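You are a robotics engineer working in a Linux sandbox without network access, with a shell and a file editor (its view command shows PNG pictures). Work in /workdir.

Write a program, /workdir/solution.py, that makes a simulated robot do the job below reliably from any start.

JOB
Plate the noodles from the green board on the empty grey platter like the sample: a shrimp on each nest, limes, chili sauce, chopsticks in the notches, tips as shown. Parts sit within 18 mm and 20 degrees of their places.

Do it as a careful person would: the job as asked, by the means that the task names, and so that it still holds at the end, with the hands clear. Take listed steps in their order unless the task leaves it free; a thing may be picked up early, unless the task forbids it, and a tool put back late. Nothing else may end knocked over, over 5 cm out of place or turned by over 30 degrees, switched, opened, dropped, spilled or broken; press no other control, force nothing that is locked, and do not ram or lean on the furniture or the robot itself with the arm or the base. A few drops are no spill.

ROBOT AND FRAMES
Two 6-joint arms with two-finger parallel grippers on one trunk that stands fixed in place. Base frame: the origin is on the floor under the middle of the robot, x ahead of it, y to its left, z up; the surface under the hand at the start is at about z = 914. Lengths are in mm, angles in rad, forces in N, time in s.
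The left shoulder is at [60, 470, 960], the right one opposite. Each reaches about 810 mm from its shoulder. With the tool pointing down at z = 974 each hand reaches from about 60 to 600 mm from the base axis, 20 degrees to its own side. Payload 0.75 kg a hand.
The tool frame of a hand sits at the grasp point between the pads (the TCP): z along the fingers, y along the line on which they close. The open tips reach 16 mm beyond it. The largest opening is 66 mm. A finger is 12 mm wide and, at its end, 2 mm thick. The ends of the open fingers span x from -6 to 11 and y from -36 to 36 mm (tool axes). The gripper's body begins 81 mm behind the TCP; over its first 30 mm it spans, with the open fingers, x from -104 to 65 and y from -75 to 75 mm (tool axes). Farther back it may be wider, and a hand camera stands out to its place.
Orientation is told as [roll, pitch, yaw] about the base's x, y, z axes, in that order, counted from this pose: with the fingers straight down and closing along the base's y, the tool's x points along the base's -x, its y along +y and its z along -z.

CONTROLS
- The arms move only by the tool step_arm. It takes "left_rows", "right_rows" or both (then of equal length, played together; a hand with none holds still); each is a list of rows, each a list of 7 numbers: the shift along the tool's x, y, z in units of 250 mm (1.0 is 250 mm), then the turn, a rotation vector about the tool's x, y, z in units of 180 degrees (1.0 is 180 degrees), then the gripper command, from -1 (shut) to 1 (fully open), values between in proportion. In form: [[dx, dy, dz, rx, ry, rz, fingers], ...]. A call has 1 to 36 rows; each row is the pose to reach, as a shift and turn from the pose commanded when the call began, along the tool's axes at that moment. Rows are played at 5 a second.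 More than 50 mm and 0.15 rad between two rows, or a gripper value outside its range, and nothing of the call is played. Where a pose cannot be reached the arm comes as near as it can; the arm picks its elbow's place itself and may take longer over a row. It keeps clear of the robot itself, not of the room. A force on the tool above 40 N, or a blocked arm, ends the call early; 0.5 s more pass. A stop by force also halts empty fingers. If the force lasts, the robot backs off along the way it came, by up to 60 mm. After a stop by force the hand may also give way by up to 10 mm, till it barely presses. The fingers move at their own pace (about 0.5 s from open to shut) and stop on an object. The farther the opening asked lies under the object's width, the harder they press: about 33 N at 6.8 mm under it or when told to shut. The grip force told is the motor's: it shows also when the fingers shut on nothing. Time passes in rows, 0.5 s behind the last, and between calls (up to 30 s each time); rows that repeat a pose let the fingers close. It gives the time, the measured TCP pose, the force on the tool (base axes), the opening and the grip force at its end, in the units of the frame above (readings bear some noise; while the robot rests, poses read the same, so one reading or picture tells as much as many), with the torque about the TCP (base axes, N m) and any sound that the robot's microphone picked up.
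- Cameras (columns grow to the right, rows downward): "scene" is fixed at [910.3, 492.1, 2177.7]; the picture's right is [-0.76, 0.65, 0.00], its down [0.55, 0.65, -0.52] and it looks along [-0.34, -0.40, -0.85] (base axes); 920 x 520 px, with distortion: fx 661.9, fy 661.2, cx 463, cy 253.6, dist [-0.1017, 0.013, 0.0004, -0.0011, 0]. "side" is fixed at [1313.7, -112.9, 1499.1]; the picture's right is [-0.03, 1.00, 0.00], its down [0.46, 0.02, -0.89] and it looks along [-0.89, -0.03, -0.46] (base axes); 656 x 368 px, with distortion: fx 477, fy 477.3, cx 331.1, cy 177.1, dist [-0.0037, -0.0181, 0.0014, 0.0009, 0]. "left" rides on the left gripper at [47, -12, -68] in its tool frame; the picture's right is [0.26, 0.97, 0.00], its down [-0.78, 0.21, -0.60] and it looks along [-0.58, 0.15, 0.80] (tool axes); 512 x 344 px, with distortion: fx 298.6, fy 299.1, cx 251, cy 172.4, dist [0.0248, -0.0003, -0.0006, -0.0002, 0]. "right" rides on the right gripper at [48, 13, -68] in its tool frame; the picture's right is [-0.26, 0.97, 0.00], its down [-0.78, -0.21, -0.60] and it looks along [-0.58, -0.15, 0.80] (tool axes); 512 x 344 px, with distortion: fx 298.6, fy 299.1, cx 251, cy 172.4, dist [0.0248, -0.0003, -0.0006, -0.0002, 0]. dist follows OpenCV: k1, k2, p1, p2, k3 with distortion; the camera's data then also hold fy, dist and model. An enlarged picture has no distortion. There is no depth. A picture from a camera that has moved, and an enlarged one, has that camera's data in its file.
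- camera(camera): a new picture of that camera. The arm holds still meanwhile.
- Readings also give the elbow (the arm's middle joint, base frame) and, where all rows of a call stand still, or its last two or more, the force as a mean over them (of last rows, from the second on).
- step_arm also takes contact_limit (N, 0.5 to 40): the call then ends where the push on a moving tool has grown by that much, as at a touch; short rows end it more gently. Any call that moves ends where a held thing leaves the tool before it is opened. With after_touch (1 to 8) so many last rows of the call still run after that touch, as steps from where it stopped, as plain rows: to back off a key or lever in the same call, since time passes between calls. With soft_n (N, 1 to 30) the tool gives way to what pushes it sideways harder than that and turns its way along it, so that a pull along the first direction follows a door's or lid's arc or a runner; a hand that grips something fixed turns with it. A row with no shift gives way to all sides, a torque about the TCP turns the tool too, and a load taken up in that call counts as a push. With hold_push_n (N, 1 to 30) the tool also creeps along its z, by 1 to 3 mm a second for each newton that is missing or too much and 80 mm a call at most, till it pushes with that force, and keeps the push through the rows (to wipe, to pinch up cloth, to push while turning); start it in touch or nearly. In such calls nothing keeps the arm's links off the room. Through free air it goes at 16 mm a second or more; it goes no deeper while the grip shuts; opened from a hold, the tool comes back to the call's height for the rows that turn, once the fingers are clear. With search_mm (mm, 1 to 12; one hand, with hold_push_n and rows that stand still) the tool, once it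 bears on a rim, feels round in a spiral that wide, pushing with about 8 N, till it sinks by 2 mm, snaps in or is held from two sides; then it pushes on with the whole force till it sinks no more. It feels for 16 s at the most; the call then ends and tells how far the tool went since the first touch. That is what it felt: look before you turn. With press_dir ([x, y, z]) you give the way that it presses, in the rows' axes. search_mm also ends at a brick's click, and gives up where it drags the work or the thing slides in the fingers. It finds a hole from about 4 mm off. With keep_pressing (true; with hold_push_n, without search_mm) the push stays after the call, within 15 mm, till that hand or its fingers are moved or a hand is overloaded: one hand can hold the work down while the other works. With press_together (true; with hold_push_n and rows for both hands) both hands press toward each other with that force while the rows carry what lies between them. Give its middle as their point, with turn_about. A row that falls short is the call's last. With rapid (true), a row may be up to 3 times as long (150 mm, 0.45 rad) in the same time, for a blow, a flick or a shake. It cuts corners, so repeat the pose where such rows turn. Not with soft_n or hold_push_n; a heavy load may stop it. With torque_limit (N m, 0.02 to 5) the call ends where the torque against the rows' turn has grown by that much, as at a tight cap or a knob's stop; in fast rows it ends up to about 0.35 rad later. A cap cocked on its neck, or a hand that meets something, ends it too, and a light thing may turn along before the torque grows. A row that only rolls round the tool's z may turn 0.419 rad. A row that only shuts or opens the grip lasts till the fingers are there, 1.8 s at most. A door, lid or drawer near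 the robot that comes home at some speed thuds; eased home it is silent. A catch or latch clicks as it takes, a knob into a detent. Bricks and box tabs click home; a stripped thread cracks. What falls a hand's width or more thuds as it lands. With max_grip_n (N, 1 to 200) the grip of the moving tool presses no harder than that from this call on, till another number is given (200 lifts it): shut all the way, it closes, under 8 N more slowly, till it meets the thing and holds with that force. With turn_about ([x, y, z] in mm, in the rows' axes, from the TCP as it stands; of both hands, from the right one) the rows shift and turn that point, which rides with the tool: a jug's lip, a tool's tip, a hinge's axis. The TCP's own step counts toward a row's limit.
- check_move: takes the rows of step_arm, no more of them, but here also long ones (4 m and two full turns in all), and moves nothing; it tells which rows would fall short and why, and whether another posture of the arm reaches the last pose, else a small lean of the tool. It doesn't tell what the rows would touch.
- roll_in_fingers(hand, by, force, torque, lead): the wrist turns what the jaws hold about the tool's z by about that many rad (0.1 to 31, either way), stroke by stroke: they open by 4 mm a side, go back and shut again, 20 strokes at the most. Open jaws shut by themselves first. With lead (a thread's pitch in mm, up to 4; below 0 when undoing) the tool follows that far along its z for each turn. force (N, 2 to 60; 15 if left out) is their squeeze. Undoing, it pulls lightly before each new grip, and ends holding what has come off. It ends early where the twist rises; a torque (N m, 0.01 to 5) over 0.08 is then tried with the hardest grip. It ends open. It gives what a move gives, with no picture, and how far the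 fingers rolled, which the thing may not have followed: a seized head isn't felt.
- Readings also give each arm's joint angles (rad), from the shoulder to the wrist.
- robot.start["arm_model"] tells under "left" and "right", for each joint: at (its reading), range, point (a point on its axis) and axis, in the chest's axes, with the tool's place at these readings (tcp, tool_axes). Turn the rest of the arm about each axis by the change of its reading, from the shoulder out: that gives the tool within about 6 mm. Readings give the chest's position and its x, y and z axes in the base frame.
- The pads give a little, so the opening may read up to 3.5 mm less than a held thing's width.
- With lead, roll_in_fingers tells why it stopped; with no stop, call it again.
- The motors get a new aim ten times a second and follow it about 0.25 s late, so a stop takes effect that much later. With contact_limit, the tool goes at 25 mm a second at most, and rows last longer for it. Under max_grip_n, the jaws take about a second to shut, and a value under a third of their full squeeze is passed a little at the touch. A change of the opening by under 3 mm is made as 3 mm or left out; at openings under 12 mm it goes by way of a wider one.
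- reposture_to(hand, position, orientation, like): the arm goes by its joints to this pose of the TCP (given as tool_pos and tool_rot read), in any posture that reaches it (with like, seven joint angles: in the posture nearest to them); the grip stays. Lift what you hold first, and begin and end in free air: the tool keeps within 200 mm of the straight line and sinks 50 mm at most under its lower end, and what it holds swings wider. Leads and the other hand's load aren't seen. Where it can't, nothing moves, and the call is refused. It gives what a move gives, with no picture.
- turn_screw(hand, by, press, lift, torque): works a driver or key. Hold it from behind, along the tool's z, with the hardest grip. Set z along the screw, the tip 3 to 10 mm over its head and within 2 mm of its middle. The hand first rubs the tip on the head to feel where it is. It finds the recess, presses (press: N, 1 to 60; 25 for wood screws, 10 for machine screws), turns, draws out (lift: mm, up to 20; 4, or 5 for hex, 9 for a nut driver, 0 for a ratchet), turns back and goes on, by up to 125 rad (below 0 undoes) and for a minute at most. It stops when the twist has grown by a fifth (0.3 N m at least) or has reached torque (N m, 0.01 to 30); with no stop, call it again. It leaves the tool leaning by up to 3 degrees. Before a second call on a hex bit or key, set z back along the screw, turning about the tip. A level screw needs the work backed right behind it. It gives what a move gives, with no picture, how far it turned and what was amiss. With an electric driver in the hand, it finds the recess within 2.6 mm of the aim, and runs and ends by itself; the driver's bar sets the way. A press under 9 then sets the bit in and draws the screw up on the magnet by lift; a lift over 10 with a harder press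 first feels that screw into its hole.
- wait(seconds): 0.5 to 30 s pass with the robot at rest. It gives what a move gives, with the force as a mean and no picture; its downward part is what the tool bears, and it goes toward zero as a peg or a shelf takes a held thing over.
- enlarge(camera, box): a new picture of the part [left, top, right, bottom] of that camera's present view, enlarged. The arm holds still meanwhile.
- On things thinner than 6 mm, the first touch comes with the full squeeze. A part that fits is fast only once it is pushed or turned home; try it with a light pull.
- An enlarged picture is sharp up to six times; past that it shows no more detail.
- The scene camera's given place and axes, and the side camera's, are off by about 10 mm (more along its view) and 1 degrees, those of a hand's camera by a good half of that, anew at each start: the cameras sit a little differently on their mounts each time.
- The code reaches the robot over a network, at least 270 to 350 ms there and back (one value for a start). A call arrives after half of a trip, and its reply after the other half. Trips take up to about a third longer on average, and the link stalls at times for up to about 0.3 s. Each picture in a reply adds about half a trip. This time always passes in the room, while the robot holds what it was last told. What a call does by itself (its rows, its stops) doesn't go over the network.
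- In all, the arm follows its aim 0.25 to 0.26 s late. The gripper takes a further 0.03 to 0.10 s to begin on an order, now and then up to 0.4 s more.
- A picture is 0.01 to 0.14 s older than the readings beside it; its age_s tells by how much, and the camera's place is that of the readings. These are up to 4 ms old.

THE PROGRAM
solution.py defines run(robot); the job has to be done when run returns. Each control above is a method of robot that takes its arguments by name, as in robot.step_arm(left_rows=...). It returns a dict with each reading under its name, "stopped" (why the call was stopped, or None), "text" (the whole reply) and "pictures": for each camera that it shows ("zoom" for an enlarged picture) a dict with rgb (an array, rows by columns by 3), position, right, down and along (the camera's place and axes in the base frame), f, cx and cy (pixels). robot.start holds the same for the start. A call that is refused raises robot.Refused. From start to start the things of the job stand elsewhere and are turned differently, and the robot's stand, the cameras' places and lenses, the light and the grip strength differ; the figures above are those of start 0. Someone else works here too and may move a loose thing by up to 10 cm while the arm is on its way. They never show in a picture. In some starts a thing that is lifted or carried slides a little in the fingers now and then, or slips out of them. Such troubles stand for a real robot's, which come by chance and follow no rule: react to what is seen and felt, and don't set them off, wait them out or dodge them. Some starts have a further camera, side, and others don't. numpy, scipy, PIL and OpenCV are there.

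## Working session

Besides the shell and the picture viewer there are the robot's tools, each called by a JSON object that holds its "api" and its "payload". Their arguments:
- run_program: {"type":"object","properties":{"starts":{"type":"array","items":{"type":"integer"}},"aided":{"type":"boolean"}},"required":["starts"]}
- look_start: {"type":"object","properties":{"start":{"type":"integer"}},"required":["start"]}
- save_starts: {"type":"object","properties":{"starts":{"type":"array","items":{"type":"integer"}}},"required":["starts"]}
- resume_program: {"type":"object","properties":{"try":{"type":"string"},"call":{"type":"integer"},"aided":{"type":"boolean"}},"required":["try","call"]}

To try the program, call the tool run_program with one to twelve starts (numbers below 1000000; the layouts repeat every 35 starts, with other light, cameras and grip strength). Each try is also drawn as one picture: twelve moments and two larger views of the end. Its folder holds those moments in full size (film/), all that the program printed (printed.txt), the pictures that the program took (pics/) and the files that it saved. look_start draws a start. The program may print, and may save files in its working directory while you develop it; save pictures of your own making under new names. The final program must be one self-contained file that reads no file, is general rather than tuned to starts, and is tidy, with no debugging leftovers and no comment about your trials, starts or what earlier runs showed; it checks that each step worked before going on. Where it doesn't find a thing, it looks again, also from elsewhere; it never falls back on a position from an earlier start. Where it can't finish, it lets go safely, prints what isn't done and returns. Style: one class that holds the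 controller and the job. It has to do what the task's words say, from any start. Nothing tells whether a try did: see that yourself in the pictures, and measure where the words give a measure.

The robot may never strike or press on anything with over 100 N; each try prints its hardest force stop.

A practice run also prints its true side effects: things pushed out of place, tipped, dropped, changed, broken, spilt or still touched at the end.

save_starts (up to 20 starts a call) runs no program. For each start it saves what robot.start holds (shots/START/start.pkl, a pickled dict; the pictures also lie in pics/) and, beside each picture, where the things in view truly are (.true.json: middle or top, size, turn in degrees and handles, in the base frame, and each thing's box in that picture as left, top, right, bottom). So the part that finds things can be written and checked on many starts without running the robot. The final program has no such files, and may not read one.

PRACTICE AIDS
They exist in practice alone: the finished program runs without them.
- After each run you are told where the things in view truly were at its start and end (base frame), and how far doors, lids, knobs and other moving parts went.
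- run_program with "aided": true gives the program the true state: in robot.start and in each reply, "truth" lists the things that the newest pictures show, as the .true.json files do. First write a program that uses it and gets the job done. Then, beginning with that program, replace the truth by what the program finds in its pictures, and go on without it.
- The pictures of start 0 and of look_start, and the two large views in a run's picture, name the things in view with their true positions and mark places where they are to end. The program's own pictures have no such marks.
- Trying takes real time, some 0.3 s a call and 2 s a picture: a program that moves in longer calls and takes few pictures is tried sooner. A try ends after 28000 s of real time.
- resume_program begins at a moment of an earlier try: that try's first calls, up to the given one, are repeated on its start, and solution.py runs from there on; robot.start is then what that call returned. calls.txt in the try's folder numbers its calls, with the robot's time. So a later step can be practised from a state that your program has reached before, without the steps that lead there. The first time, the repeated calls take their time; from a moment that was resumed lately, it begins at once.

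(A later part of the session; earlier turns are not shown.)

```bash
cd /workdir; ls; wc -l src/*.py; cat solution.py; cat dev/mk.sh; ls runs 2>/dev/null | tail -5
```

```text
dev
pics
runs
shots
solution.py
src
src_v1
src_v2
src_v3
src_v4
start0
  523 src/a_base.py
   95 src/a_grip.py
  396 src/b_see.py
  202 src/c_plan.py
  148 src/d_move.py
  247 src/e_job.py
 1611 total
import sys; sys.path.insert(0,'/workdir/dev')
from harness import run
#!/bin/bash
cd /workdir/src; cat $(ls [a-z]_*.py) > ../dev/sol.py
025_start296
025_start298
025_start299
025_start306
025_start311
```

```bash
cd /workdir; cat src/a_base.py src/a_grip.py
```

```text
"""Plate noodle nests, shrimps, limes, chili sauce and chopsticks like the sample.

The outlines of the platter, the board and the fingers calibrate the cameras and the arms. Then the
program repeats one round until every place is filled: survey the counter, plan a grip for the next
part, check the part with the hand's camera, carry it over (by way of a free spot where one grip or
one arm does not do) and look at the result. Lengths are in mm and angles in rad.
"""
from itertools import islice, product
from types import SimpleNamespace as Record

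import cv2
import numpy as np
from scipy.linalg import null_space
from scipy.spatial import ConvexHull
from scipy.spatial.transform import Rotation

# ------------------------------------------------------------------------------------------ geometry
# Poses are 4 x 4 matrices. These helpers also take stacks of them.

X, Y, Z = np.eye(3)
DOWN = np.diag([-1.0, 1.0, -1.0])


def turn(vector):
    vector = np.asarray(vector, float)
    return Rotation.from_rotvec(vector.reshape(-1, 3)).as_matrix().reshape(*vector.shape, 3)


def about(axis, angle):
    return turn(np.multiply.outer(angle, axis))


def pose(rotation=np.eye(3), position=np.zeros(3)):
    result = np.zeros(np.broadcast_shapes(np.shape(rotation)[:-2], np.shape(position)[:-1]) + (4, 4))
    result[..., :3, :3], result[..., :3, 3], result[..., 3, 3] = rotation, position, 1
    return result


def inverse(frame):
    back = frame[..., :3, :3].swapaxes(-1, -2)
    return pose(back, -(back @ frame[..., :3, 3:])[..., 0])


def transform(frame, points):
    return points @ frame[..., :3, :3].swapaxes(-1, -2) + frame[..., None, :3, 3]


def twist(step):
    """The pose that six numbers give: a shift and a rotation vector."""
    return pose(turn(step[..., 3:]), step[..., :3])


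def difference(start, end):
    """The twist that leads from one pose to another, in the axes of the first."""
    change = inverse(start) @ end
    vectors = Rotation.from_matrix(change[..., :3, :3].reshape(-1, 3, 3)).as_rotvec()
    return np.concatenate([change[..., :3, 3], vectors.reshape(*change.shape[:-2], 3)], -1)


def shifted(frame, shift):
    return pose(frame[..., :3, :3], frame[..., :3, 3] + shift)


def heading(frame):
    return np.arctan2(frame[..., 1, 0] - frame[..., 0, 1], frame[..., 0, 0] + frame[..., 1, 1])


def lean(frame):
    return np.arccos(np.clip(frame[..., 2, 2], -1, 1))


def wrapped(angle):
    return (angle + np.pi) % (2 * np.pi) - np.pi


def grid(*axes):
    return np.stack(np.meshgrid(*axes, indexing='ij'), -1).reshape(-1, len(axes)).astype(float)


def unit(vectors):
    return vectors / np.linalg.norm(vectors, axis=-1, keepdims=True)


def lookup(image, pixels, mode=cv2.INTER_LINEAR):
    """The image's values at an array of (column, row) pairs."""
    flat = np.atleast_2d(pixels.reshape(-1, *pixels.shape[-2:])).astype(np.float32)
    values = cv2.remap(image, flat, None, mode, borderMode=cv2.BORDER_REPLICATE)
    return values.reshape(pixels.shape[:-1] + image.shape[2:])


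# ------------------------------------------------------------------------------------------ the arms

SIDE = {'left': -1, 'right': 1}
UPPER_ARM, FOREARM, HAND = np.array([60.0, 0.0, 300.0]), 300.0, 199.7
JOINT_RANGE = np.array([[-2.0, -1.7, 0.46, -2.0, 0.2, -2.9], [2.0, 1.15, 3.0, 2.0, 2.1, 2.9]])  # for grips
JOINT_STOPS = np.array([[-3.0, -1.78, 0.3, -3.0, 0.1, -3.02], [3.0, 1.2, 3.08, 3.0, 2.17, 3.02]])  # for the way there
STRETCH = 601.0  # farthest that the wrist is taken from the shoulder
JOINT_SCATTER = np.radians([0.08, 0.13, 0.22, 0.09, 0.2, 0.14])  # of the places at which the joints come to rest
MIDDLE = pose(position=np.array([400, 0, 950]))  # errors of the commanded pose are twists about this point
AIM_SPREAD, AIM_DRIFT = (np.diag(np.repeat(deviations, 3) ** 2) for deviations in ((7, 0.02), (0.4, 1e-4)))


def shoulder(hand):
    return np.array([60.0, -470.0 * SIDE[hand], 960.0])


def tool_of(hand, joints):
    """Forward kinematics. All joints turn about +z or +y here, on both arms."""
    frame = pose(position=shoulder(hand))
    links = (0 * Z, 0 * Z, UPPER_ARM, FOREARM * Z, 0 * Z, 0 * Z)
    for k, (axis, link) in enumerate(zip((Z, Y, Y, Z, Y, Z), links)):
        frame = frame @ pose(about(axis, joints[..., k]), link)
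    return frame @ pose(position=HAND * Z)


def wrist_of(hand, tool):
    return tool[..., :3, 3] - HAND * tool[..., :3, 2] - shoulder(hand)


def joints_of(hand, tool):
    """Inverse kinematics, elbow up."""
    wrist, upper = wrist_of(hand, tool), np.linalg.norm(UPPER_ARM)
    span = np.clip(np.linalg.norm(wrist, axis=-1), 20, upper + FOREARM - 0.01)
    bearing = np.arctan2(wrist[..., 1], wrist[..., 0])
    rise = np.arctan2(wrist[..., 2], np.hypot(wrist[..., 0], wrist[..., 1]))
    rise = rise + np.arccos((upper ** 2 + span ** 2 - FOREARM ** 2) / (2 * upper * span))
    bend = np.arccos((span ** 2 - upper ** 2 - FOREARM ** 2) / (2 * upper * FOREARM))
    lift, pitch = np.arctan2(UPPER_ARM[2], UPPER_ARM[0]) - rise, np.pi / 2 - rise + bend
    rest = about(Y, -pitch) @ about(Z, -bearing) @ tool[..., :3, :3]
    return np.stack([bearing, lift, pitch - lift, np.arctan2(rest[..., 1, 2], rest[..., 0, 2]), lean(rest),
                     np.arctan2(rest[..., 2, 1], -rest[..., 2, 0])], -1)


def slack(hand, joints):
    """How far each joint sags under the arm's weight, and how far friction holds it off that place."""
    out = np.hypot(*wrist_of(hand, tool_of(hand, joints))[:2]) / 1000 - 0.5
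    return (np.radians([0, 1.25 + 2.52 * out, 0.48, 0, 0.06, 0]),
            np.radians([0.14, max(0.83 + 1.81 * out, 0.2), 0.35, 0.11, 0.15, 0.15]))


def in_rows(hand, start, end):
    """The way between two sets of joint angles, in steps that are short enough for a row."""
    for count in range(1, 200):
        joints = np.linspace(start, end, count + 1)
        steps = difference(tool_of(hand, joints[:-1]), tool_of(hand, joints[1:]))
        if (np.linalg.norm(steps.reshape(-1, 2, 3), axis=2) < (47, 0.14)).all():
            break
    return joints[1:]


# ------------------------------------------------------------------------------------------ shapes


def solid(pieces, spacing, part=lambda points, normals: np.zeros(len(points), int)):
    """A shape made of convex pieces, with evenly spread points on its surface, each in a part of it."""
    hulls, rng, samples = [ConvexHull(piece) for piece in pieces], np.random.default_rng(0), []
    for hull in hulls:
        corners = hull.points[hull.simplices]
        areas = np.linalg.norm(np.cross(corners[:, 1] - corners[:, 0], corners[:, 2] - corners[:, 0]), axis=1)
        faces = rng.choice(len(areas), int(20 * hull.area / spacing ** 2) + 1, p=areas / areas.sum())
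        points = np.einsum('nk,nkd->nd', rng.dirichlet(np.ones(3), len(faces)), corners[faces])
        depth = np.min([(points @ other.equations[:, :3].T + other.equations[:, 3]).max(1) for other in hulls], 0)
        samples.append(np.c_[points, hull.equations[faces, :3]][depth > -0.1])
    samples = np.vstack(samples)
    cells = np.c_[np.round(samples[:, :3] / spacing), np.round(samples[:, 3:] * 0.75)]
    _, cell, counts = np.unique(cells, axis=0, return_inverse=True, return_counts=True)
    means = np.stack([np.bincount(cell.ravel(), column) for column in samples.T], 1) / counts[:, None]
    points, normals = means[counts > 2, :3], unit(means[counts > 2, 3:])
    corners = np.vstack([hull.points[hull.vertices] for hull in hulls])
    corners = corners[np.unique(np.round(corners / spacing * 1.5), axis=0, return_index=True)[1]]
    return Record(pieces=pieces, planes=[hull.equations for hull in hulls], points=points, normals=normals,
                  areas=counts[counts > 2] * spacing ** 2 / 20, parts=part(points, normals),
                  skin=np.vstack([points, corners]))


def lathe(radii, heights):
    angles = np.linspace(0, 2 * np.pi, 28, endpoint=False)
    return np.vstack([np.c_[r * np.cos(angles), r * np.sin(angles), 0 * angles + z] for r, z in zip(radii, heights)])


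def ball(x, y, z, radius):
    return lathe(radius * np.sin(np.linspace(0.2, 2.94, 8)), radius * np.cos(np.linspace(0.2, 2.94, 8)))[::2] + (x, y, z)


def lime_shape():
    """A 60 degree wedge that lies on a cut face, with its edge along x and its skin toward +y."""
    along, across = grid(np.linspace(0, np.pi, 17), np.linspace(0, np.pi / 3, 6)).T
    points = np.c_[27 * np.cos(along), 24.4 * np.sin(along) * np.cos(across), 24.4 * np.sin(along) * np.sin(across)]
    return solid([points - (0, 12.3, 10.4)], 3.5, lambda points, normals: (normals[:, 1] > 0.05).astype(int))


def shrimp_shape():
    """A curl that is open toward -y, with its head at +x."""
    joints = [ball(*row) for row in ((15.5, 2.3, 1, 8), (9.6, 8.8, 1, 8.8), (1.3, 12, 1, 8.7), (-8.7, 9.8, 0.8, 7.7),
                                     (-14.2, 3.3, 0.5, 7.2), (-16, -4, 0.5, 5.5), (-14.2, -12.4, 0.5, 3.8))]
    tail = np.vstack([ball(-12.7, -14, 0.7, 4.7), ball(-11.4, -19.6, 0.7, 3.3), ball(-6.4, -12.2, 1, 2.4)])
    return solid([np.vstack(pair) for pair in zip(joints, joints[1:])] + [tail], 3.5,
                 lambda points, normals: (points[:, 1] < -11).astype(int))


def stick_shape():
    """A square chopstick along y, with its bare tip at +y. It lies as level as an even bar."""
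    lengths = np.linspace(-110, 110, 23)
    halves = np.interp(lengths, (-110, 60, 110), (3.7, 2.85, 2.15))
    shape = solid([np.vstack([grid((-h, h), (y,), (-h, h)) for y, h in zip(lengths, halves)])], 4,
                  lambda points, normals: (points[:, 1] > 60).astype(int))
    shape.skin = grid((-3.7, 3.7), np.linspace(-110, 110, 56), (-4, 4))
    return shape


def board_shape():
    rounding = ball(0, 0, 0, 3.5)
    return solid([np.vstack([rounding + corner for corner in grid((-167, 167), (-121.7, 121.7), (3.5, 6.5))])], 40)


COUNTER = 914.0
FINGER = np.vstack([grid((-2.1, 7.8), (0, 1.8), (16,)), grid((-25, 24), (6.3,), (-48,)), grid((-13, 20.6), (29.8,), (-48,))])
FINGERS = {side: solid([FINGER * (1, side, 1)], 5) for side in (1, -1)}
TRAYS = {'platter': solid([grid((-160.2, 160.2), (-85, 85), (16.8, 17))], 40), 'board': board_shape()}
TRAY_SIZE = {'platter': (320, 170), 'board': (340, 250)}
PLATTER_FLOOR, PLATTER_RIM, NOTCH_FLOOR, NOTCHES = 6.0, 18.0, 13.0, (108.0, 134.0)
BOARD_TOP, REST_TOP = 10.0, 24.0
STICK_SEATS = COUNTER + 4 + np.array([NOTCH_FLOOR, REST_TOP])

# Each kind of part: its number, its shape about its middle, half its height, whether it is round, and for
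# each part of its surface how well each colour speaks for it.
KINDS = {
    'nest': Record(count=3, half=15, round=True, looks=[{'nest': 1, 'shrimp': 0.35, 'flesh': 0.3}],
                   shape=solid([lathe((24.3, 27.9, 28.7, 28.3, 26, 23.9), (-15, -11, -4, 4, 11, 15))], 5)),
    'shrimp': Record(count=3, half=7, round=False, shape=shrimp_shape(),
                     looks=[{'shrimp': 1, 'red': 0.5, 'nest': 0.15}, {'red': 2, 'shrimp': 0.2}]),
    'lime': Record(count=2, half=10.4, round=False, shape=lime_shape(),
                   looks=[{'flesh': 1, 'skin': 0.5}, {'skin': 1, 'flesh': 0.55}]),
    'dish': Record(count=1, half=11, round=True, looks=[{'blue': 1, 'red': 0.3}, {'red': 1, 'blue': 0.8}],
                   shape=solid([lathe((20.6, 24.8, 25.6, 26.5), (-11, -8, -1, 11))], 5,
                               lambda points, normals: (normals[:, 2] > 0.9).astype(int))),
    'stick': Record(count=2, half=4, round=False, shape=stick_shape(),
                    looks=[{'red': 1, 'shrimp': 0.2}, {'shrimp': 0.9, 'nest': 0.7, 'counter': 0.4}]),
}
LIME_MIDDLE = pose(position=np.array([0, 12.3, 10.4]))
LIME_FLIP = inverse(LIME_MIDDLE) @ pose(about(about(X, np.pi / 6) @ Y, np.pi)) @ LIME_MIDDLE  # onto its other cut face
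LIME_POSTURES = about(Z, np.arange(8) * np.pi / 4)[:, None] @ about(X, np.array([0, -2.0]))  # on a face or on its skin
for _name, _kind in KINDS.items():
    _spin = 0.001 if _kind.round else 1
    _kind.play = np.array([5, 5, 0, 0.05, 0, 0.04] if _name == 'stick' else [5, 5, 0, 0.25, 0.25, 0.3 * _spin])
    _kind.doubt = np.array([2, 3, 2, 0.025, 0.005, 0.025] if _name == 'stick' else [2, 2, 2, 0.09, 0.09, 0.09 * _spin])

# ------------------------------------------------------------------------------------------ pictures

# A pixel's features are log(R/G), log(G/B) and log(G), all relative to the counter's, and the log of its
# texture. Each colour is a sum of Gaussians: weight, means, deviations, correlation of the first two.
COLOURS = (
    ('counter', 2.28, (0.00, 0.00, 0.00, -4.46), (0.013, 0.026, 0.10, 0.32), 0.56),
    ('counter', 0.69, (-0.01, -0.05, -0.01, -3.91), (0.035, 0.076, 0.21, 0.72), 0.91),
    ('counter', 0.80, (0.07, 0.05, -0.35, -4.10), (0.060, 0.080, 0.35, 0.50), 0.60),
    ('board', 1.97, (-0.40, -0.16, -0.54, -3.86), (0.031, 0.031, 0.16, 0.47), 0.00),
    ('board', 0.30, (-0.38, -0.14, -0.90, -3.50), (0.070, 0.060, 0.30, 0.70), 0.00),
    ('platter', 1.43, (-0.19, -0.38, -0.20, -4.31), (0.011, 0.021, 0.14, 0.35), 0.31),
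    ('platter', 0.57, (-0.18, -0.36, -0.49, -3.33), (0.020, 0.044, 0.27, 0.70), 0.71),
    ('robot', 0.99, (-0.08, -0.21, -1.52, -3.36), (0.047, 0.082, 0.27, 0.62), 0.75),
    ('nest', 0.72, (0.02, 0.31, -0.07, -2.59), (0.038, 0.136, 0.19, 0.52), 0.70),
    ('nest', 0.27, (0.00, 0.33, -0.35, -1.75), (0.100, 0.200, 0.31, 0.47), 0.50),
    ('shrimp', 0.53, (0.07, 0.12, 0.05, -2.14), (0.053, 0.073, 0.17, 0.52), 0.70),
    ('shrimp', 0.46, (0.18, 0.20, -0.46, -1.45), (0.120, 0.137, 0.32, 0.42), 0.71),
    ('skin', 0.50, (-0.57, 0.72, -0.36, -2.38), (0.071, 0.190, 0.23, 0.66), -0.37),
    ('flesh', 0.50, (-0.27, 0.29, -0.03, -2.69), (0.064, 0.179, 0.22, 0.94), -0.07),
    ('blue', 0.22, (-0.31, -0.48, -0.50, -1.17), (0.096, 0.090, 0.27, 0.47), 0.39),
    ('blue', 0.28, (-0.57, -0.48, -0.73, -2.49), (0.156, 0.062, 0.21, 0.80), 0.49),
    ('red', 0.71, (0.50, -0.11, -0.68, -1.46), (0.185, 0.166, 0.29, 0.76), 0.41),
    ('red', 0.29, (0.81, -0.15, -1.41, -0.88), (0.163, 0.089, 0.36, 0.59), 0.34),
    ('red', 0.12, (0.18, -0.32, -0.15, -3.20), (0.130, 0.045, 0.35, 1.00), 0.40),
)
SURFACES = {'counter': (0, 0, 0), 'board': (-0.40, -0.16, -0.52), 'platter': (-0.19, -0.38, -0.22)}
NEUTRAL = 0.4  # evidence that speaks neither for a part nor against it


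def rays_of(view, pixels):
    return np.concatenate([(pixels - view.centre) / view.f, np.ones_like(pixels[..., :1])], -1)


def project(view, points):
    """Pixels of points that are given in the camera's frame."""
    return points[..., :2] / np.maximum(points[..., 2:], 1e-3) * view.f + view.centre


def white_balance(features, earlier):
    """The counter's colour: the offset that best explains these pixels as counter, board or platter.

    A camera keeps its cast, so after a few pictures it is sought only close to the earlier ones.
    """
    offsets = features[:, None] - np.array(list(SURFACES.values()))
    white = usual = np.median(earlier, 0) if earlier else np.array([0.2, 0.35, 5.0])
< truncated lines 293-372 >
...ef find_edges(view, evidence, pixels, normals, reach, band):
    """Along each normal, the offset to the colour step where the evidence ends, and how clear that is (0 to 1)."""
    offsets = np.arange(-reach - band - 2, reach + band + 3)
    lines, at = pixels[:, None] + offsets[:, None] * normals[:, None], np.arange(band + 2, len(offsets) - band - 2)
    colour, sums = lookup(view.colour, lines), np.cumsum(lookup(evidence, lines), 1)
    step = np.linalg.norm(colour[:, at + 1] + colour[:, at + 2] - colour[:, at - 1] - colour[:, at - 2], axis=2) / 2
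    ending = (sums[:, at - 2] - sums[:, at - 2 - band] - sums[:, at + 1 + band] + sums[:, at + 1]) / band
    peak = np.pad((step[:, 1:-1] >= step[:, :-2]) & (step[:, 1:-1] > step[:, 2:]), ((0, 0), (1, 1)))
    peak &= lookup(view.hidden.view(np.uint8), lines[:, at], cv2.INTER_NEAREST) == 0
    clear = peak * np.minimum(step / 0.15, 1) * np.clip(1.5 * ending, 0.1, 1)
    best = ((clear + 0.2 * peak * step) * np.exp(-(offsets[at] / reach) ** 2)).argmax(1).clip(1, len(at) - 2)
    before, top, after = (step[np.arange(len(best)), best + k] for k in (-1, 0, 1))
    fine = np.clip(0.5 * (before - after) / np.minimum(before - 2 * top + after, -1e-6), -1, 1)
    return offsets[at][best] + fine, clear[np.arange(len(best)), best]


def fit_outlines(sights, mean, spread, reaches):
    """Update a Gaussian estimate so that shapes lie on their outlines in pictures. Gives its new mean and covariance.

    A sight has a view, a shape, its evidence picture, a mask of what hides it, a spacing, and place: the shape's
    pose in the camera's frame for a state. It gets share: how much of its outline was found (nan if none is in view).
    """
    state, prior = mean.copy(), np.linalg.inv(spread)
    slopes = [difference(sight.place(mean), sight.place(mean + 1e-5 * np.eye(len(mean)))) / 1e-5 for sight in sights]
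    for reach in reaches:
        information, pull = prior.copy(), prior @ (mean - state)
        for sight, slope in zip(sights, slopes):
            view, placed, sight.share = sight.view, sight.place(state), np.nan
            points, normals = outline(view, sight.shape, placed, sight.hidden, sight.spacing)
            if len(points) < 8:
                continue
            seen = transform(placed, points)
            scale = view.f / seen[:, 2]
            pixel_reach = int(np.clip(reach * np.median(scale), 3, 90))
            offsets, clear = find_edges(view, sight.evidence, project(view, seen), normals, pixel_reach,
                                        int(np.clip(2 * np.median(scale), 2, 6)))
            push = np.c_[normals, -(normals * seen[:, :2]).sum(1) / seen[:, 2]] @ placed[:3, :3] * scale[:, None]
            jacobian = np.c_[push, np.cross(points, push)] @ slope.T
            noise = max(pixel_reach / 3, 0.9)
            weights = clear / (1 + (offsets / noise) ** 2)
            sight.share = np.mean(weights > 0.25)
            sight.debug = points, normals, offsets / scale, clear
            weights = weights / noise ** 2 / max(3, len(points) / 25)
            information += jacobian.T @ (weights[:, None] * jacobian)
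            pull += jacobian.T @ (weights * offsets)
        state += np.linalg.solve(information, pull)
    return state, np.linalg.inv(information)


def evidence_for(view, kind, hidden):
    """One picture for each part of the kind's surface."""
    layers = np.dstack([sum(gain * view.chance[name] for name, gain in look.items()) for look in KINDS[kind].looks])
    layers[hidden] = NEUTRAL
    return layers


def agreement(view, kind, evidence, placed):
    """For poses in the camera's frame: the area (square pixels) that speaks for the part, and its whole area."""
    shape = KINDS[kind].shape
    seen = transform(placed.astype(np.float32), shape.points.astype(np.float32))
    facing = -np.einsum('...d,...d', seen, shape.normals @ placed[..., :3, :3].swapaxes(-1, -2))
    areas = np.maximum(facing, 0) * shape.areas * view.f ** 2 / np.maximum(seen[..., 2], 50) ** 3
    found = lookup(evidence, project(view, seen))[..., np.arange(len(shape.parts)), shape.parts]
    return (areas * (found - NEUTRAL)).sum(-1), areas.sum(-1)


def climb(judge, starts, spread, rounds, rng):
    """Random search from each start; gives the results, best first. judge gives corrected poses and their values."""
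    best, top = judge(starts)
    for k in range(rounds):
        steps = rng.normal(size=(len(best), 40, 6)) * rng.uniform(0, 1.4, (len(best), 40, 6)) * spread * 0.78 ** k
        tried, values = judge(pose(best[:, None, :3, :3] @ turn(steps[..., 3:]), best[:, None, :3, 3] + steps[..., :3]))
        rows, winners = np.arange(len(best)), values.argmax(1)
        better = values[rows, winners] > top
        best[better], top[better] = tried[rows, winners][better], values[rows, winners][better]
    return best[np.argsort(-top)]


# ------------------------------------------------------------------------------------------ the counter from above

MAP_ORIGIN, MAP_SIZE = np.array([200.0, -480.0]), (600, 1180)  # one pixel is one mm
COUNTER_DEPTH = 425.0  # from the front edge to the stove
STOVE_TOP = 120.0  # height allowed for the stove and what stands on it
SAMPLE_PROFILE = (14, 16, 44, 46), (0, 65, 65, 105)  # the sample may stand this far right of the platter, this high


def relief(name):
    """Heights of a tray over the counter, in a picture about its middle with two pixels to the mm."""
    u, v = np.meshgrid(np.arange(-360, 361) / 2, np.arange(-270, 271) / 2)
    length, width = TRAY_SIZE[name]
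    if name == 'board':
        rests = (np.abs(np.abs(u + 40) - 65) < 6) & (np.abs(v + 73) < 37)
        heights = np.where(rests, REST_TOP, BOARD_TOP)
    else:
        notch = np.clip(PLATTER_RIM + 2 * (np.abs(u[..., None] - NOTCHES).min(-1) - 7.5), NOTCH_FLOOR, PLATTER_RIM)
        heights = np.where((np.abs(u) < length / 2 - 6) & (np.abs(v) < width / 2 - 6), PLATTER_FLOOR, notch)
    return np.where((np.abs(u) <= length / 2) & (np.abs(v) <= width / 2), heights, 0).astype(np.float32)


RELIEFS = {name: relief(name) for name in TRAYS}


def height_at(heights, points):
    return lookup(heights, points[..., :2] - MAP_ORIGIN, cv2.INTER_NEAREST)


def lowered(shape, poses, heights):
    """The poses moved up or down until the shape just touches the ground."""
    points = transform(poses, shape.skin)
    return shifted(poses, (height_at(heights, points) - points[..., 2]).max(-1)[..., None] * Z)


def wobble(shape, poses, heights):
    """How far a shape that touches the ground would sink by tipping over a little."""
    points = transform(poses, shape.skin)
    gaps, arms = points[..., 2] - height_at(heights, points), 0.15 * (points - poses[..., None, :3, 3])
    sinks = [(gaps - arms @ way).min(-1) for way in about(Z, np.arange(8) * np.pi / 4) @ X]
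    return np.maximum(np.max(sinks, 0), 0)


def seated(kind, poses):
    """Whether a part is a chopstick at the height of the notches or of the rests."""
    return (kind == 'stick') & (np.abs(poses[..., 2, 3, None] - STICK_SEATS).min(-1) < 1)


def levelled(shape, frame, heights):
    """The pose in which a shape lies level on the ground, at this place and heading."""
    return lowered(shape, pose(about(Z, heading(frame)), frame[:3, 3]), heights)


def with_things(heights, things, margin=0):
    """The height map with these things standing on it, each wider by a margin."""
    pieces = [transform(thing.pose, piece) for thing in things for piece in KINDS[thing.kind].shape.pieces]
    tops = np.zeros_like(heights)
    for points in sorted(pieces, key=lambda points: points[:, 2].max()):
        hull, top = cv2.convexHull(np.round(points[:, :2] - MAP_ORIGIN).astype(np.int32)), float(points[:, 2].max())
        cv2.polylines(cv2.fillConvexPoly(tops, hull, top), [hull], True, top, max(2 * margin, 1))
    return np.maximum(heights, tops)


def grown(heights, margin):
    """The height map with all that stands out made wider by a margin."""
    square = cv2.dilate(heights, np.ones((margin // 2 * 2 + 1,) * 2, np.uint8))
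    return cv2.dilate(square, cv2.getStructuringElement(cv2.MORPH_CROSS, (3, 3)), iterations=margin - margin // 2)


def from_above(view, image, height, step):
    """A picture laid on the map at a height (one number, or a map with that step)."""
    spots = grid(np.arange(0, MAP_SIZE[1], step), np.arange(0, MAP_SIZE[0], step))[:, ::-1] + MAP_ORIGIN
    spots = spots.reshape(-1, len(range(0, MAP_SIZE[0], step)), 2)
    points = np.dstack([spots, np.broadcast_to(height, spots.shape[:2])])
    return lookup(image, project(view, transform(inverse(view.pose), points))), spots


# ------------------------------------------------------------------------------------------ grips and places

OPEN, TIP = 66.0, np.array([2.85, 0.0, 16.0])
FLOOR_GAP = 1.2  # the fingers as modelled touch a surface from this far


def finger_points():
    """Points on the finger on the +y side, with y counted from the face of its tip."""
    sections = []
    for back in (0, 3, 6, 10, 14, 19, 25, 32, 40, 50, 64, 78):
        low, high, inner, outer = (np.interp(back, (0, 64), ends) for ends in ((-2.1, -25), (7.8, 25), (0, 6.3), (1.8, 30)))
        sections.append(grid(np.linspace(low, high, 3), (inner, outer), (16 - back,)))
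    return np.vstack(sections)


FINGER_POINTS = finger_points()
BODY_POINTS = np.vstack([grid((-25, 0, 25), np.linspace(-75, 75, 9), (-76, -100)), grid((45, 65), (-27, -9, 9, 27), (-76, -105)),
                         grid(np.linspace(-120, -40, 5), (-22, 0, 22), (-97, -140))])


def fingers_at(tools, openings, points=FINGER_POINTS):
    """The points of both fingers for stacks of tool poses and openings."""
    aside = tools[..., None, :3, 1] * np.asarray(openings)[..., None, None] / 2
    return np.concatenate([transform(tools, points * (1, side, 1)) + side * aside for side in (1, -1)], -2)


def grip_table(kind, *groups, spares=(12,)):
    """The ways to hold a part, as tool poses in its frame, from groups of sites, tilts and variants.

    A site is the point between the pads, the bearing of the closing line from y, the width there and a cost. The
    tool tilts about the closing line. A variant is how far the tips reach past the site, how high they stay over
    the part's underside at least, how far the closing line sways from level, and a cost. Angles are in degrees.
    The variants of one grip make a family. A spare is how much wider than the part the fingers open.
    """
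    families = [(*site, flip, tilt, variants) for sites, tilts, variants in groups
                for site, flip, tilt in product(sites, (0, 180), tilts)]
    rows = np.array([(*family[:-1], *variant, spare, k) for k, family in enumerate(families)
                     for variant, spare in product(family[-1], spares)])
    bearing, width, site_cost, flip, tilt, depth, least, sway, variant_cost, spare, family = rows[:, 3:].T
    axes = about(Z, np.radians(bearing)) @ about(X, np.radians(sway)) @ about(Y, np.radians(tilt))
    tools = pose(axes @ DOWN @ about(Z, np.radians(flip)), rows[:, :3]) @ pose(position=np.outer(depth, Z) - TIP)
    shape, openings = KINDS[kind].shape, np.minimum(width + spare, OPEN)
    height = fingers_at(tools, openings)[..., 2].min(1) - shape.skin[:, 2].min()
    tools = shifted(tools, np.outer(np.maximum(least - height, 0), Z))
    points = fingers_at(tools, openings, FINGER_POINTS[:42])
    gaps = np.min([(points @ planes[:, :3].T + planes[:, 3]).max(-1) for planes in shape.planes], (0, 2))
    table = dict(tools=tools, widths=width, openings=openings, families=family, heights=np.maximum(height, least),
                 costs=site_cost + variant_cost + (max(spares) - spare) / 2)
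    return Record(**{name: column[gaps > 1.5] for name, column in table.items()})


def leeway(kind, yaws=(0,), rolls=(0,), drops=(0,)):
    """How far from its resting pose a part may be let go: turned about the vertical, rolled, and raised."""
    yaw, roll, drop = grid(yaws, rolls, drops).T
    turns = pose(about(Z, np.radians(yaw)) @ about(-X if kind == 'lime' else Y, np.radians(roll)))
    skin = KINDS[kind].shape.skin
    rise = skin[:, 2].min() - transform(turns, skin)[..., 2].min(-1)
    costs = (0 if KINDS[kind].round else yaw / 9) ** 2 + (roll / (25 if kind == 'stick' else 12)) ** 2 + drop / 5
    return Record(poses=shifted(turns, np.outer(rise + drop, Z)), costs=costs)


TILTS = np.arange(-48, 49, 8)
GRIPS = {
    'nest': grip_table('nest', ([(0, 0, -2, 0, 57, 0)], TILTS, [(7, 3, 0, 0), (3, 3, 0, 0.6)])),
    'dish': grip_table('dish', ([(0, 0, 1, 0, 51.5, 0)], TILTS, [(7, 3, 0, 0), (3, 3, 0, 0.6)])),
    # A slippery wedge holds only at its very bottom. On level ground the tips have to touch the ground: across
    # it, with the finger at its skin a little lower, or from end to end. Where it overhangs they go under it.
    # One that has rolled onto its skin is taken by the ends of its edge.
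    'lime': grip_table(
        'lime',
        *(([(np.interp(tilt, (-10, 0, 8, 16, 24), (8.5, 8, 4, 1, -0.5)), 1, -15, 0, 21.5, max(tilt - 16, 0) / 14)], [tilt],
           [(0, 1.3, -8, 0)]) for tilt in TILTS),
        ([(0, -1, -15, 90, 52, 0.2)], TILTS[TILTS <= 0], [(0, 1.3, 0, 0)]),
        ([(0, -1.5, -15, 90, 52, 1)], [8], [(0, 1.3, 0, 0)]),
        ([(0, -9, -15, 90, 52, 1)], TILTS[TILTS >= 32], [(0, 1.3, 0, 0)]),
        ([(x, 0, -20, 0, 23, 0.2 + abs(x) / 30) for x in (-11, -6, 0, 6, 11)] + [(0, -3, -20, 90, 52, 0.4)], TILTS,
         [(0, -4, 0, 0), (0, -2.5, 0, 0.6)]),
        ([(0, -11, -9.6, 90, 52, 1)], range(-104, -63, 8), [(7, -9, 0, 0)])),
    'shrimp': grip_table('shrimp', ([(1, 2.8, 1, 88, 44, 0), (1, -0.6, 1, 101, 44, 0.1), (3.5, 6, 1, 73, 41, 0.5),
                                     (-1.7, 3.2, 1, 117, 43, 0.3)], TILTS,
                                    [(7, 2, 0, 0), (7, 3.5, 0, 1), (7, 1.3, -4, 1.5), (7, 1.3, 4, 1.5)])),
    'stick': grip_table('stick', ([(0, y, 0, 90, 7.4, cost) for y, cost in zip((-80, -55, -35, -10, 15, 45), (4, 1.5, 0.5, 0, 0.5, 3))],
                                  TILTS, [(5, -9, 0, 0), (2, -9, 0, 0.2), (2, 1.3, 0, 0.5)]), spares=(12, 7.5)),
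}
GRIP_FORCE = {'nest': 4.6, 'shrimp': 5, 'lime': 12, 'dish': 12, 'stick': 25}
AS_IT_LIES = {name: leeway(name, range(-180, 180, 12) if kind.round else (0,)) for name, kind in KINDS.items()}
FOR_A_WHILE = {**AS_IT_LIES, 'lime': leeway('lime', rolls=(0, 25, 40), drops=(0, 5.5))}
LEEWAY = {**AS_IT_LIES, 'shrimp': leeway('shrimp', (-10, -5, 0, 5, 10), range(-33, 34, 11)),
          'lime': leeway('lime', (-7, 0, 7), (0, 25, 40), (0, 5.5)), 'stick': leeway('stick', rolls=range(-30, 31, 10))}

# The sample, in the platter's frame (x toward the notches), in the order of the task: kind, x, y and turn in degrees.
SAMPLE = (*(('nest', x, 35.5, 0) for x in (31, -42.5, -116)), *(('shrimp', x, 36.5, 20) for x in (31, -42.5, -116)),
          ('lime', -40.5, -42, 0), ('lime', -112.5, -42, 0), ('dish', 40, -41, 0), *(('stick', x, -3.5, 0) for x in NOTCHES))
```

```bash
cd /workdir; sed -n 290,375p src/a_base.py
```

```text
    """
    offsets = features[:, None] - np.array(list(SURFACES.values()))
    white = usual = np.median(earlier, 0) if earlier else np.array([0.2, 0.35, 5.0])
    for width in (0.12, 0.08, 0.05, 0.04, 0.03, 0.03) if len(earlier) < 5 else (0.02, 0.02, 0.02):
        weights = np.exp(-0.5 * (((offsets - white) / (width, width, 0.3)) ** 2).sum(-1))
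        white = (np.einsum('nk,nkc->c', weights, offsets) + 10 * usual) / (weights.sum() + 10)
    return white


def camera_pose(picture):
    axes = np.array([picture[name] for name in ('right', 'down', 'along')]).T
    return pose(Rotation.from_matrix(axes).as_matrix(), picture['position'])


def develop(picture, whites):
    """A picture without distortion, with its features and the chance of each colour at each pixel."""
    rgb, f, centre = picture['rgb'], picture['f'], np.array([picture['cx'], picture['cy']])
    height, width = rgb.shape[:2]
    lens, ideal = ([[f, 0, centre[0]], [0, fy, centre[1]], [0, 0, 1]] for fy in (picture.get('fy', f), f))
    source = cv2.initUndistortRectifyMap(np.array(lens), np.array(picture.get('dist', [0.0] * 5)), None,
                                         np.array(ideal), (width, height), cv2.CV_32FC2)[0]
    view = Record(f=f, centre=centre, told=camera_pose(picture),
                  hidden=((source < 2) | (source > (width - 3, height - 3))).any(-1))
    logs = np.log(cv2.GaussianBlur(lookup(rgb.astype(np.float32), source), (0, 0), 0.9) + 6)
    colour = np.dstack([logs[..., 0] - logs[..., 1], logs[..., 1] - logs[..., 2], logs[..., 1]])
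    rays = rays_of(view, np.indices((width, height)).T.astype(np.float32)) @ view.told[:3, :3].T
    above = view.told[2, 3] - COUNTER - 10
    spots = view.told[:2, 3] + above * rays[::8, ::8, :2] / np.maximum(-rays[::8, ::8, 2:], 1e-3)
    view.white = white_balance(colour[::8, ::8][(np.abs(spots - (450, 150)) < (170, 650)).all(-1)], whites)
    colour -= view.white.astype(np.float32)
    slope = sum(gain * cv2.Sobel(colour[..., k], -1, d, 1 - d, scale=1 / 8) ** 2
                for k, gain in ((0, 9), (2, 1)) for d in (0, 1))
    scale = f / above * np.maximum(-rays[..., 2], 0.6)
    texture = np.log(cv2.medianBlur(np.sqrt(slope), 5) * np.sqrt(scale).astype(np.float32) + 0.004)
    channels, view.chance = [*cv2.split(colour), texture], {}
    for name, weight, means, deviations, link in COLOURS:
        a, b, light, rough = ((channel - m) / d for channel, m, d in zip(channels, means, deviations))
        distance = (a - link * b) ** 2 / (1 - link ** 2) + b * b + light * light + rough * rough
        peak = float(weight / np.prod(deviations) / np.sqrt(1 - link ** 2))
        view.chance[name] = view.chance.get(name, 0) + peak * np.exp(-0.5 * np.minimum(distance, 80))
    total = sum(view.chance.values()) + 0.003
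    view.chance = {name: density / total for name, density in view.chance.items()}
    view.colour, view.black = colour * np.array([1, 1, 0.5], np.float32), logs.max(-1) < 3
    return view


def silhouette(view, shape, placed, margin=0):
    """The pixels that a shape covers; placed is its pose in the camera's frame."""
    mask = np.zeros(view.hidden.shape, np.uint8)
    for piece in shape.pieces:
        points = transform(placed, piece)
        if (points[:, 2] > 8).sum() > 2:
            hull = cv2.convexHull(np.round(8 * project(view, points[points[:, 2] > 8])).astype(np.int32))
            cv2.fillConvexPoly(mask, hull, 1, shift=3)
            if margin:
                cv2.polylines(mask, [hull], True, 1, 2 * margin, shift=3)
    return mask > 0


def outline(view, shape, placed, hidden, spacing):
    """Points along the visible outline of a shape, in its own frame, and their outward normals in the picture."""
    eye, points, normals = inverse(placed)[:3, 3], [], []
    for piece, planes in zip(shape.pieces, shape.planes):
        axis, rays = -planes[np.argmax(planes @ np.append(eye, 1)), :3], piece - eye
        flat = rays @ null_space([axis]) / np.maximum(rays @ axis, 1e-3)[:, None]
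        corners = piece[cv2.convexHull(flat.astype(np.float32), returnPoints=False)[:, 0]]
        sides = np.roll(corners, -1, 0) - corners
        across = np.cross(sides, unit(corners + sides / 2 - eye))
        ends = np.append(0, np.cumsum(np.linalg.norm(across, axis=1)))
        side, share = np.divmod(np.interp(np.arange(spacing / 2, ends[-1], spacing), ends, np.arange(len(ends))), 1)
        side = side.astype(int)
        points.append(corners[side] + share[:, None] * sides[side])
        normals.append(across[side] * np.sign((across[side] * (points[-1] - piece.mean(0))).sum(1))[:, None])
    points, normals = np.vstack(points), unit(np.vstack(normals) @ placed[:2, :3].T)
    seen = transform(placed, points)
    if len(shape.pieces) > 1:
        hidden = hidden | silhouette(view, shape, placed)
    covered = lookup(hidden.view(np.uint8), project(view, seen) + 2 * normals, cv2.INTER_NEAREST)
    keep = (seen[:, 2] > 10) & (covered == 0)
    return points[keep], normals[keep]


def find_edges(view, evidence, pixels, normals, reach, band):
    """Along each normal, the offset to the colour step where the evidence ends, and how clear that is (0 to 1)."""
    offsets = np.arange(-reach - band - 2, reach + band + 3)
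    lines, at = pixels[:, None] + offsets[:, None] * normals[:, None], np.arange(band + 2, len(offsets) - band - 2)
```

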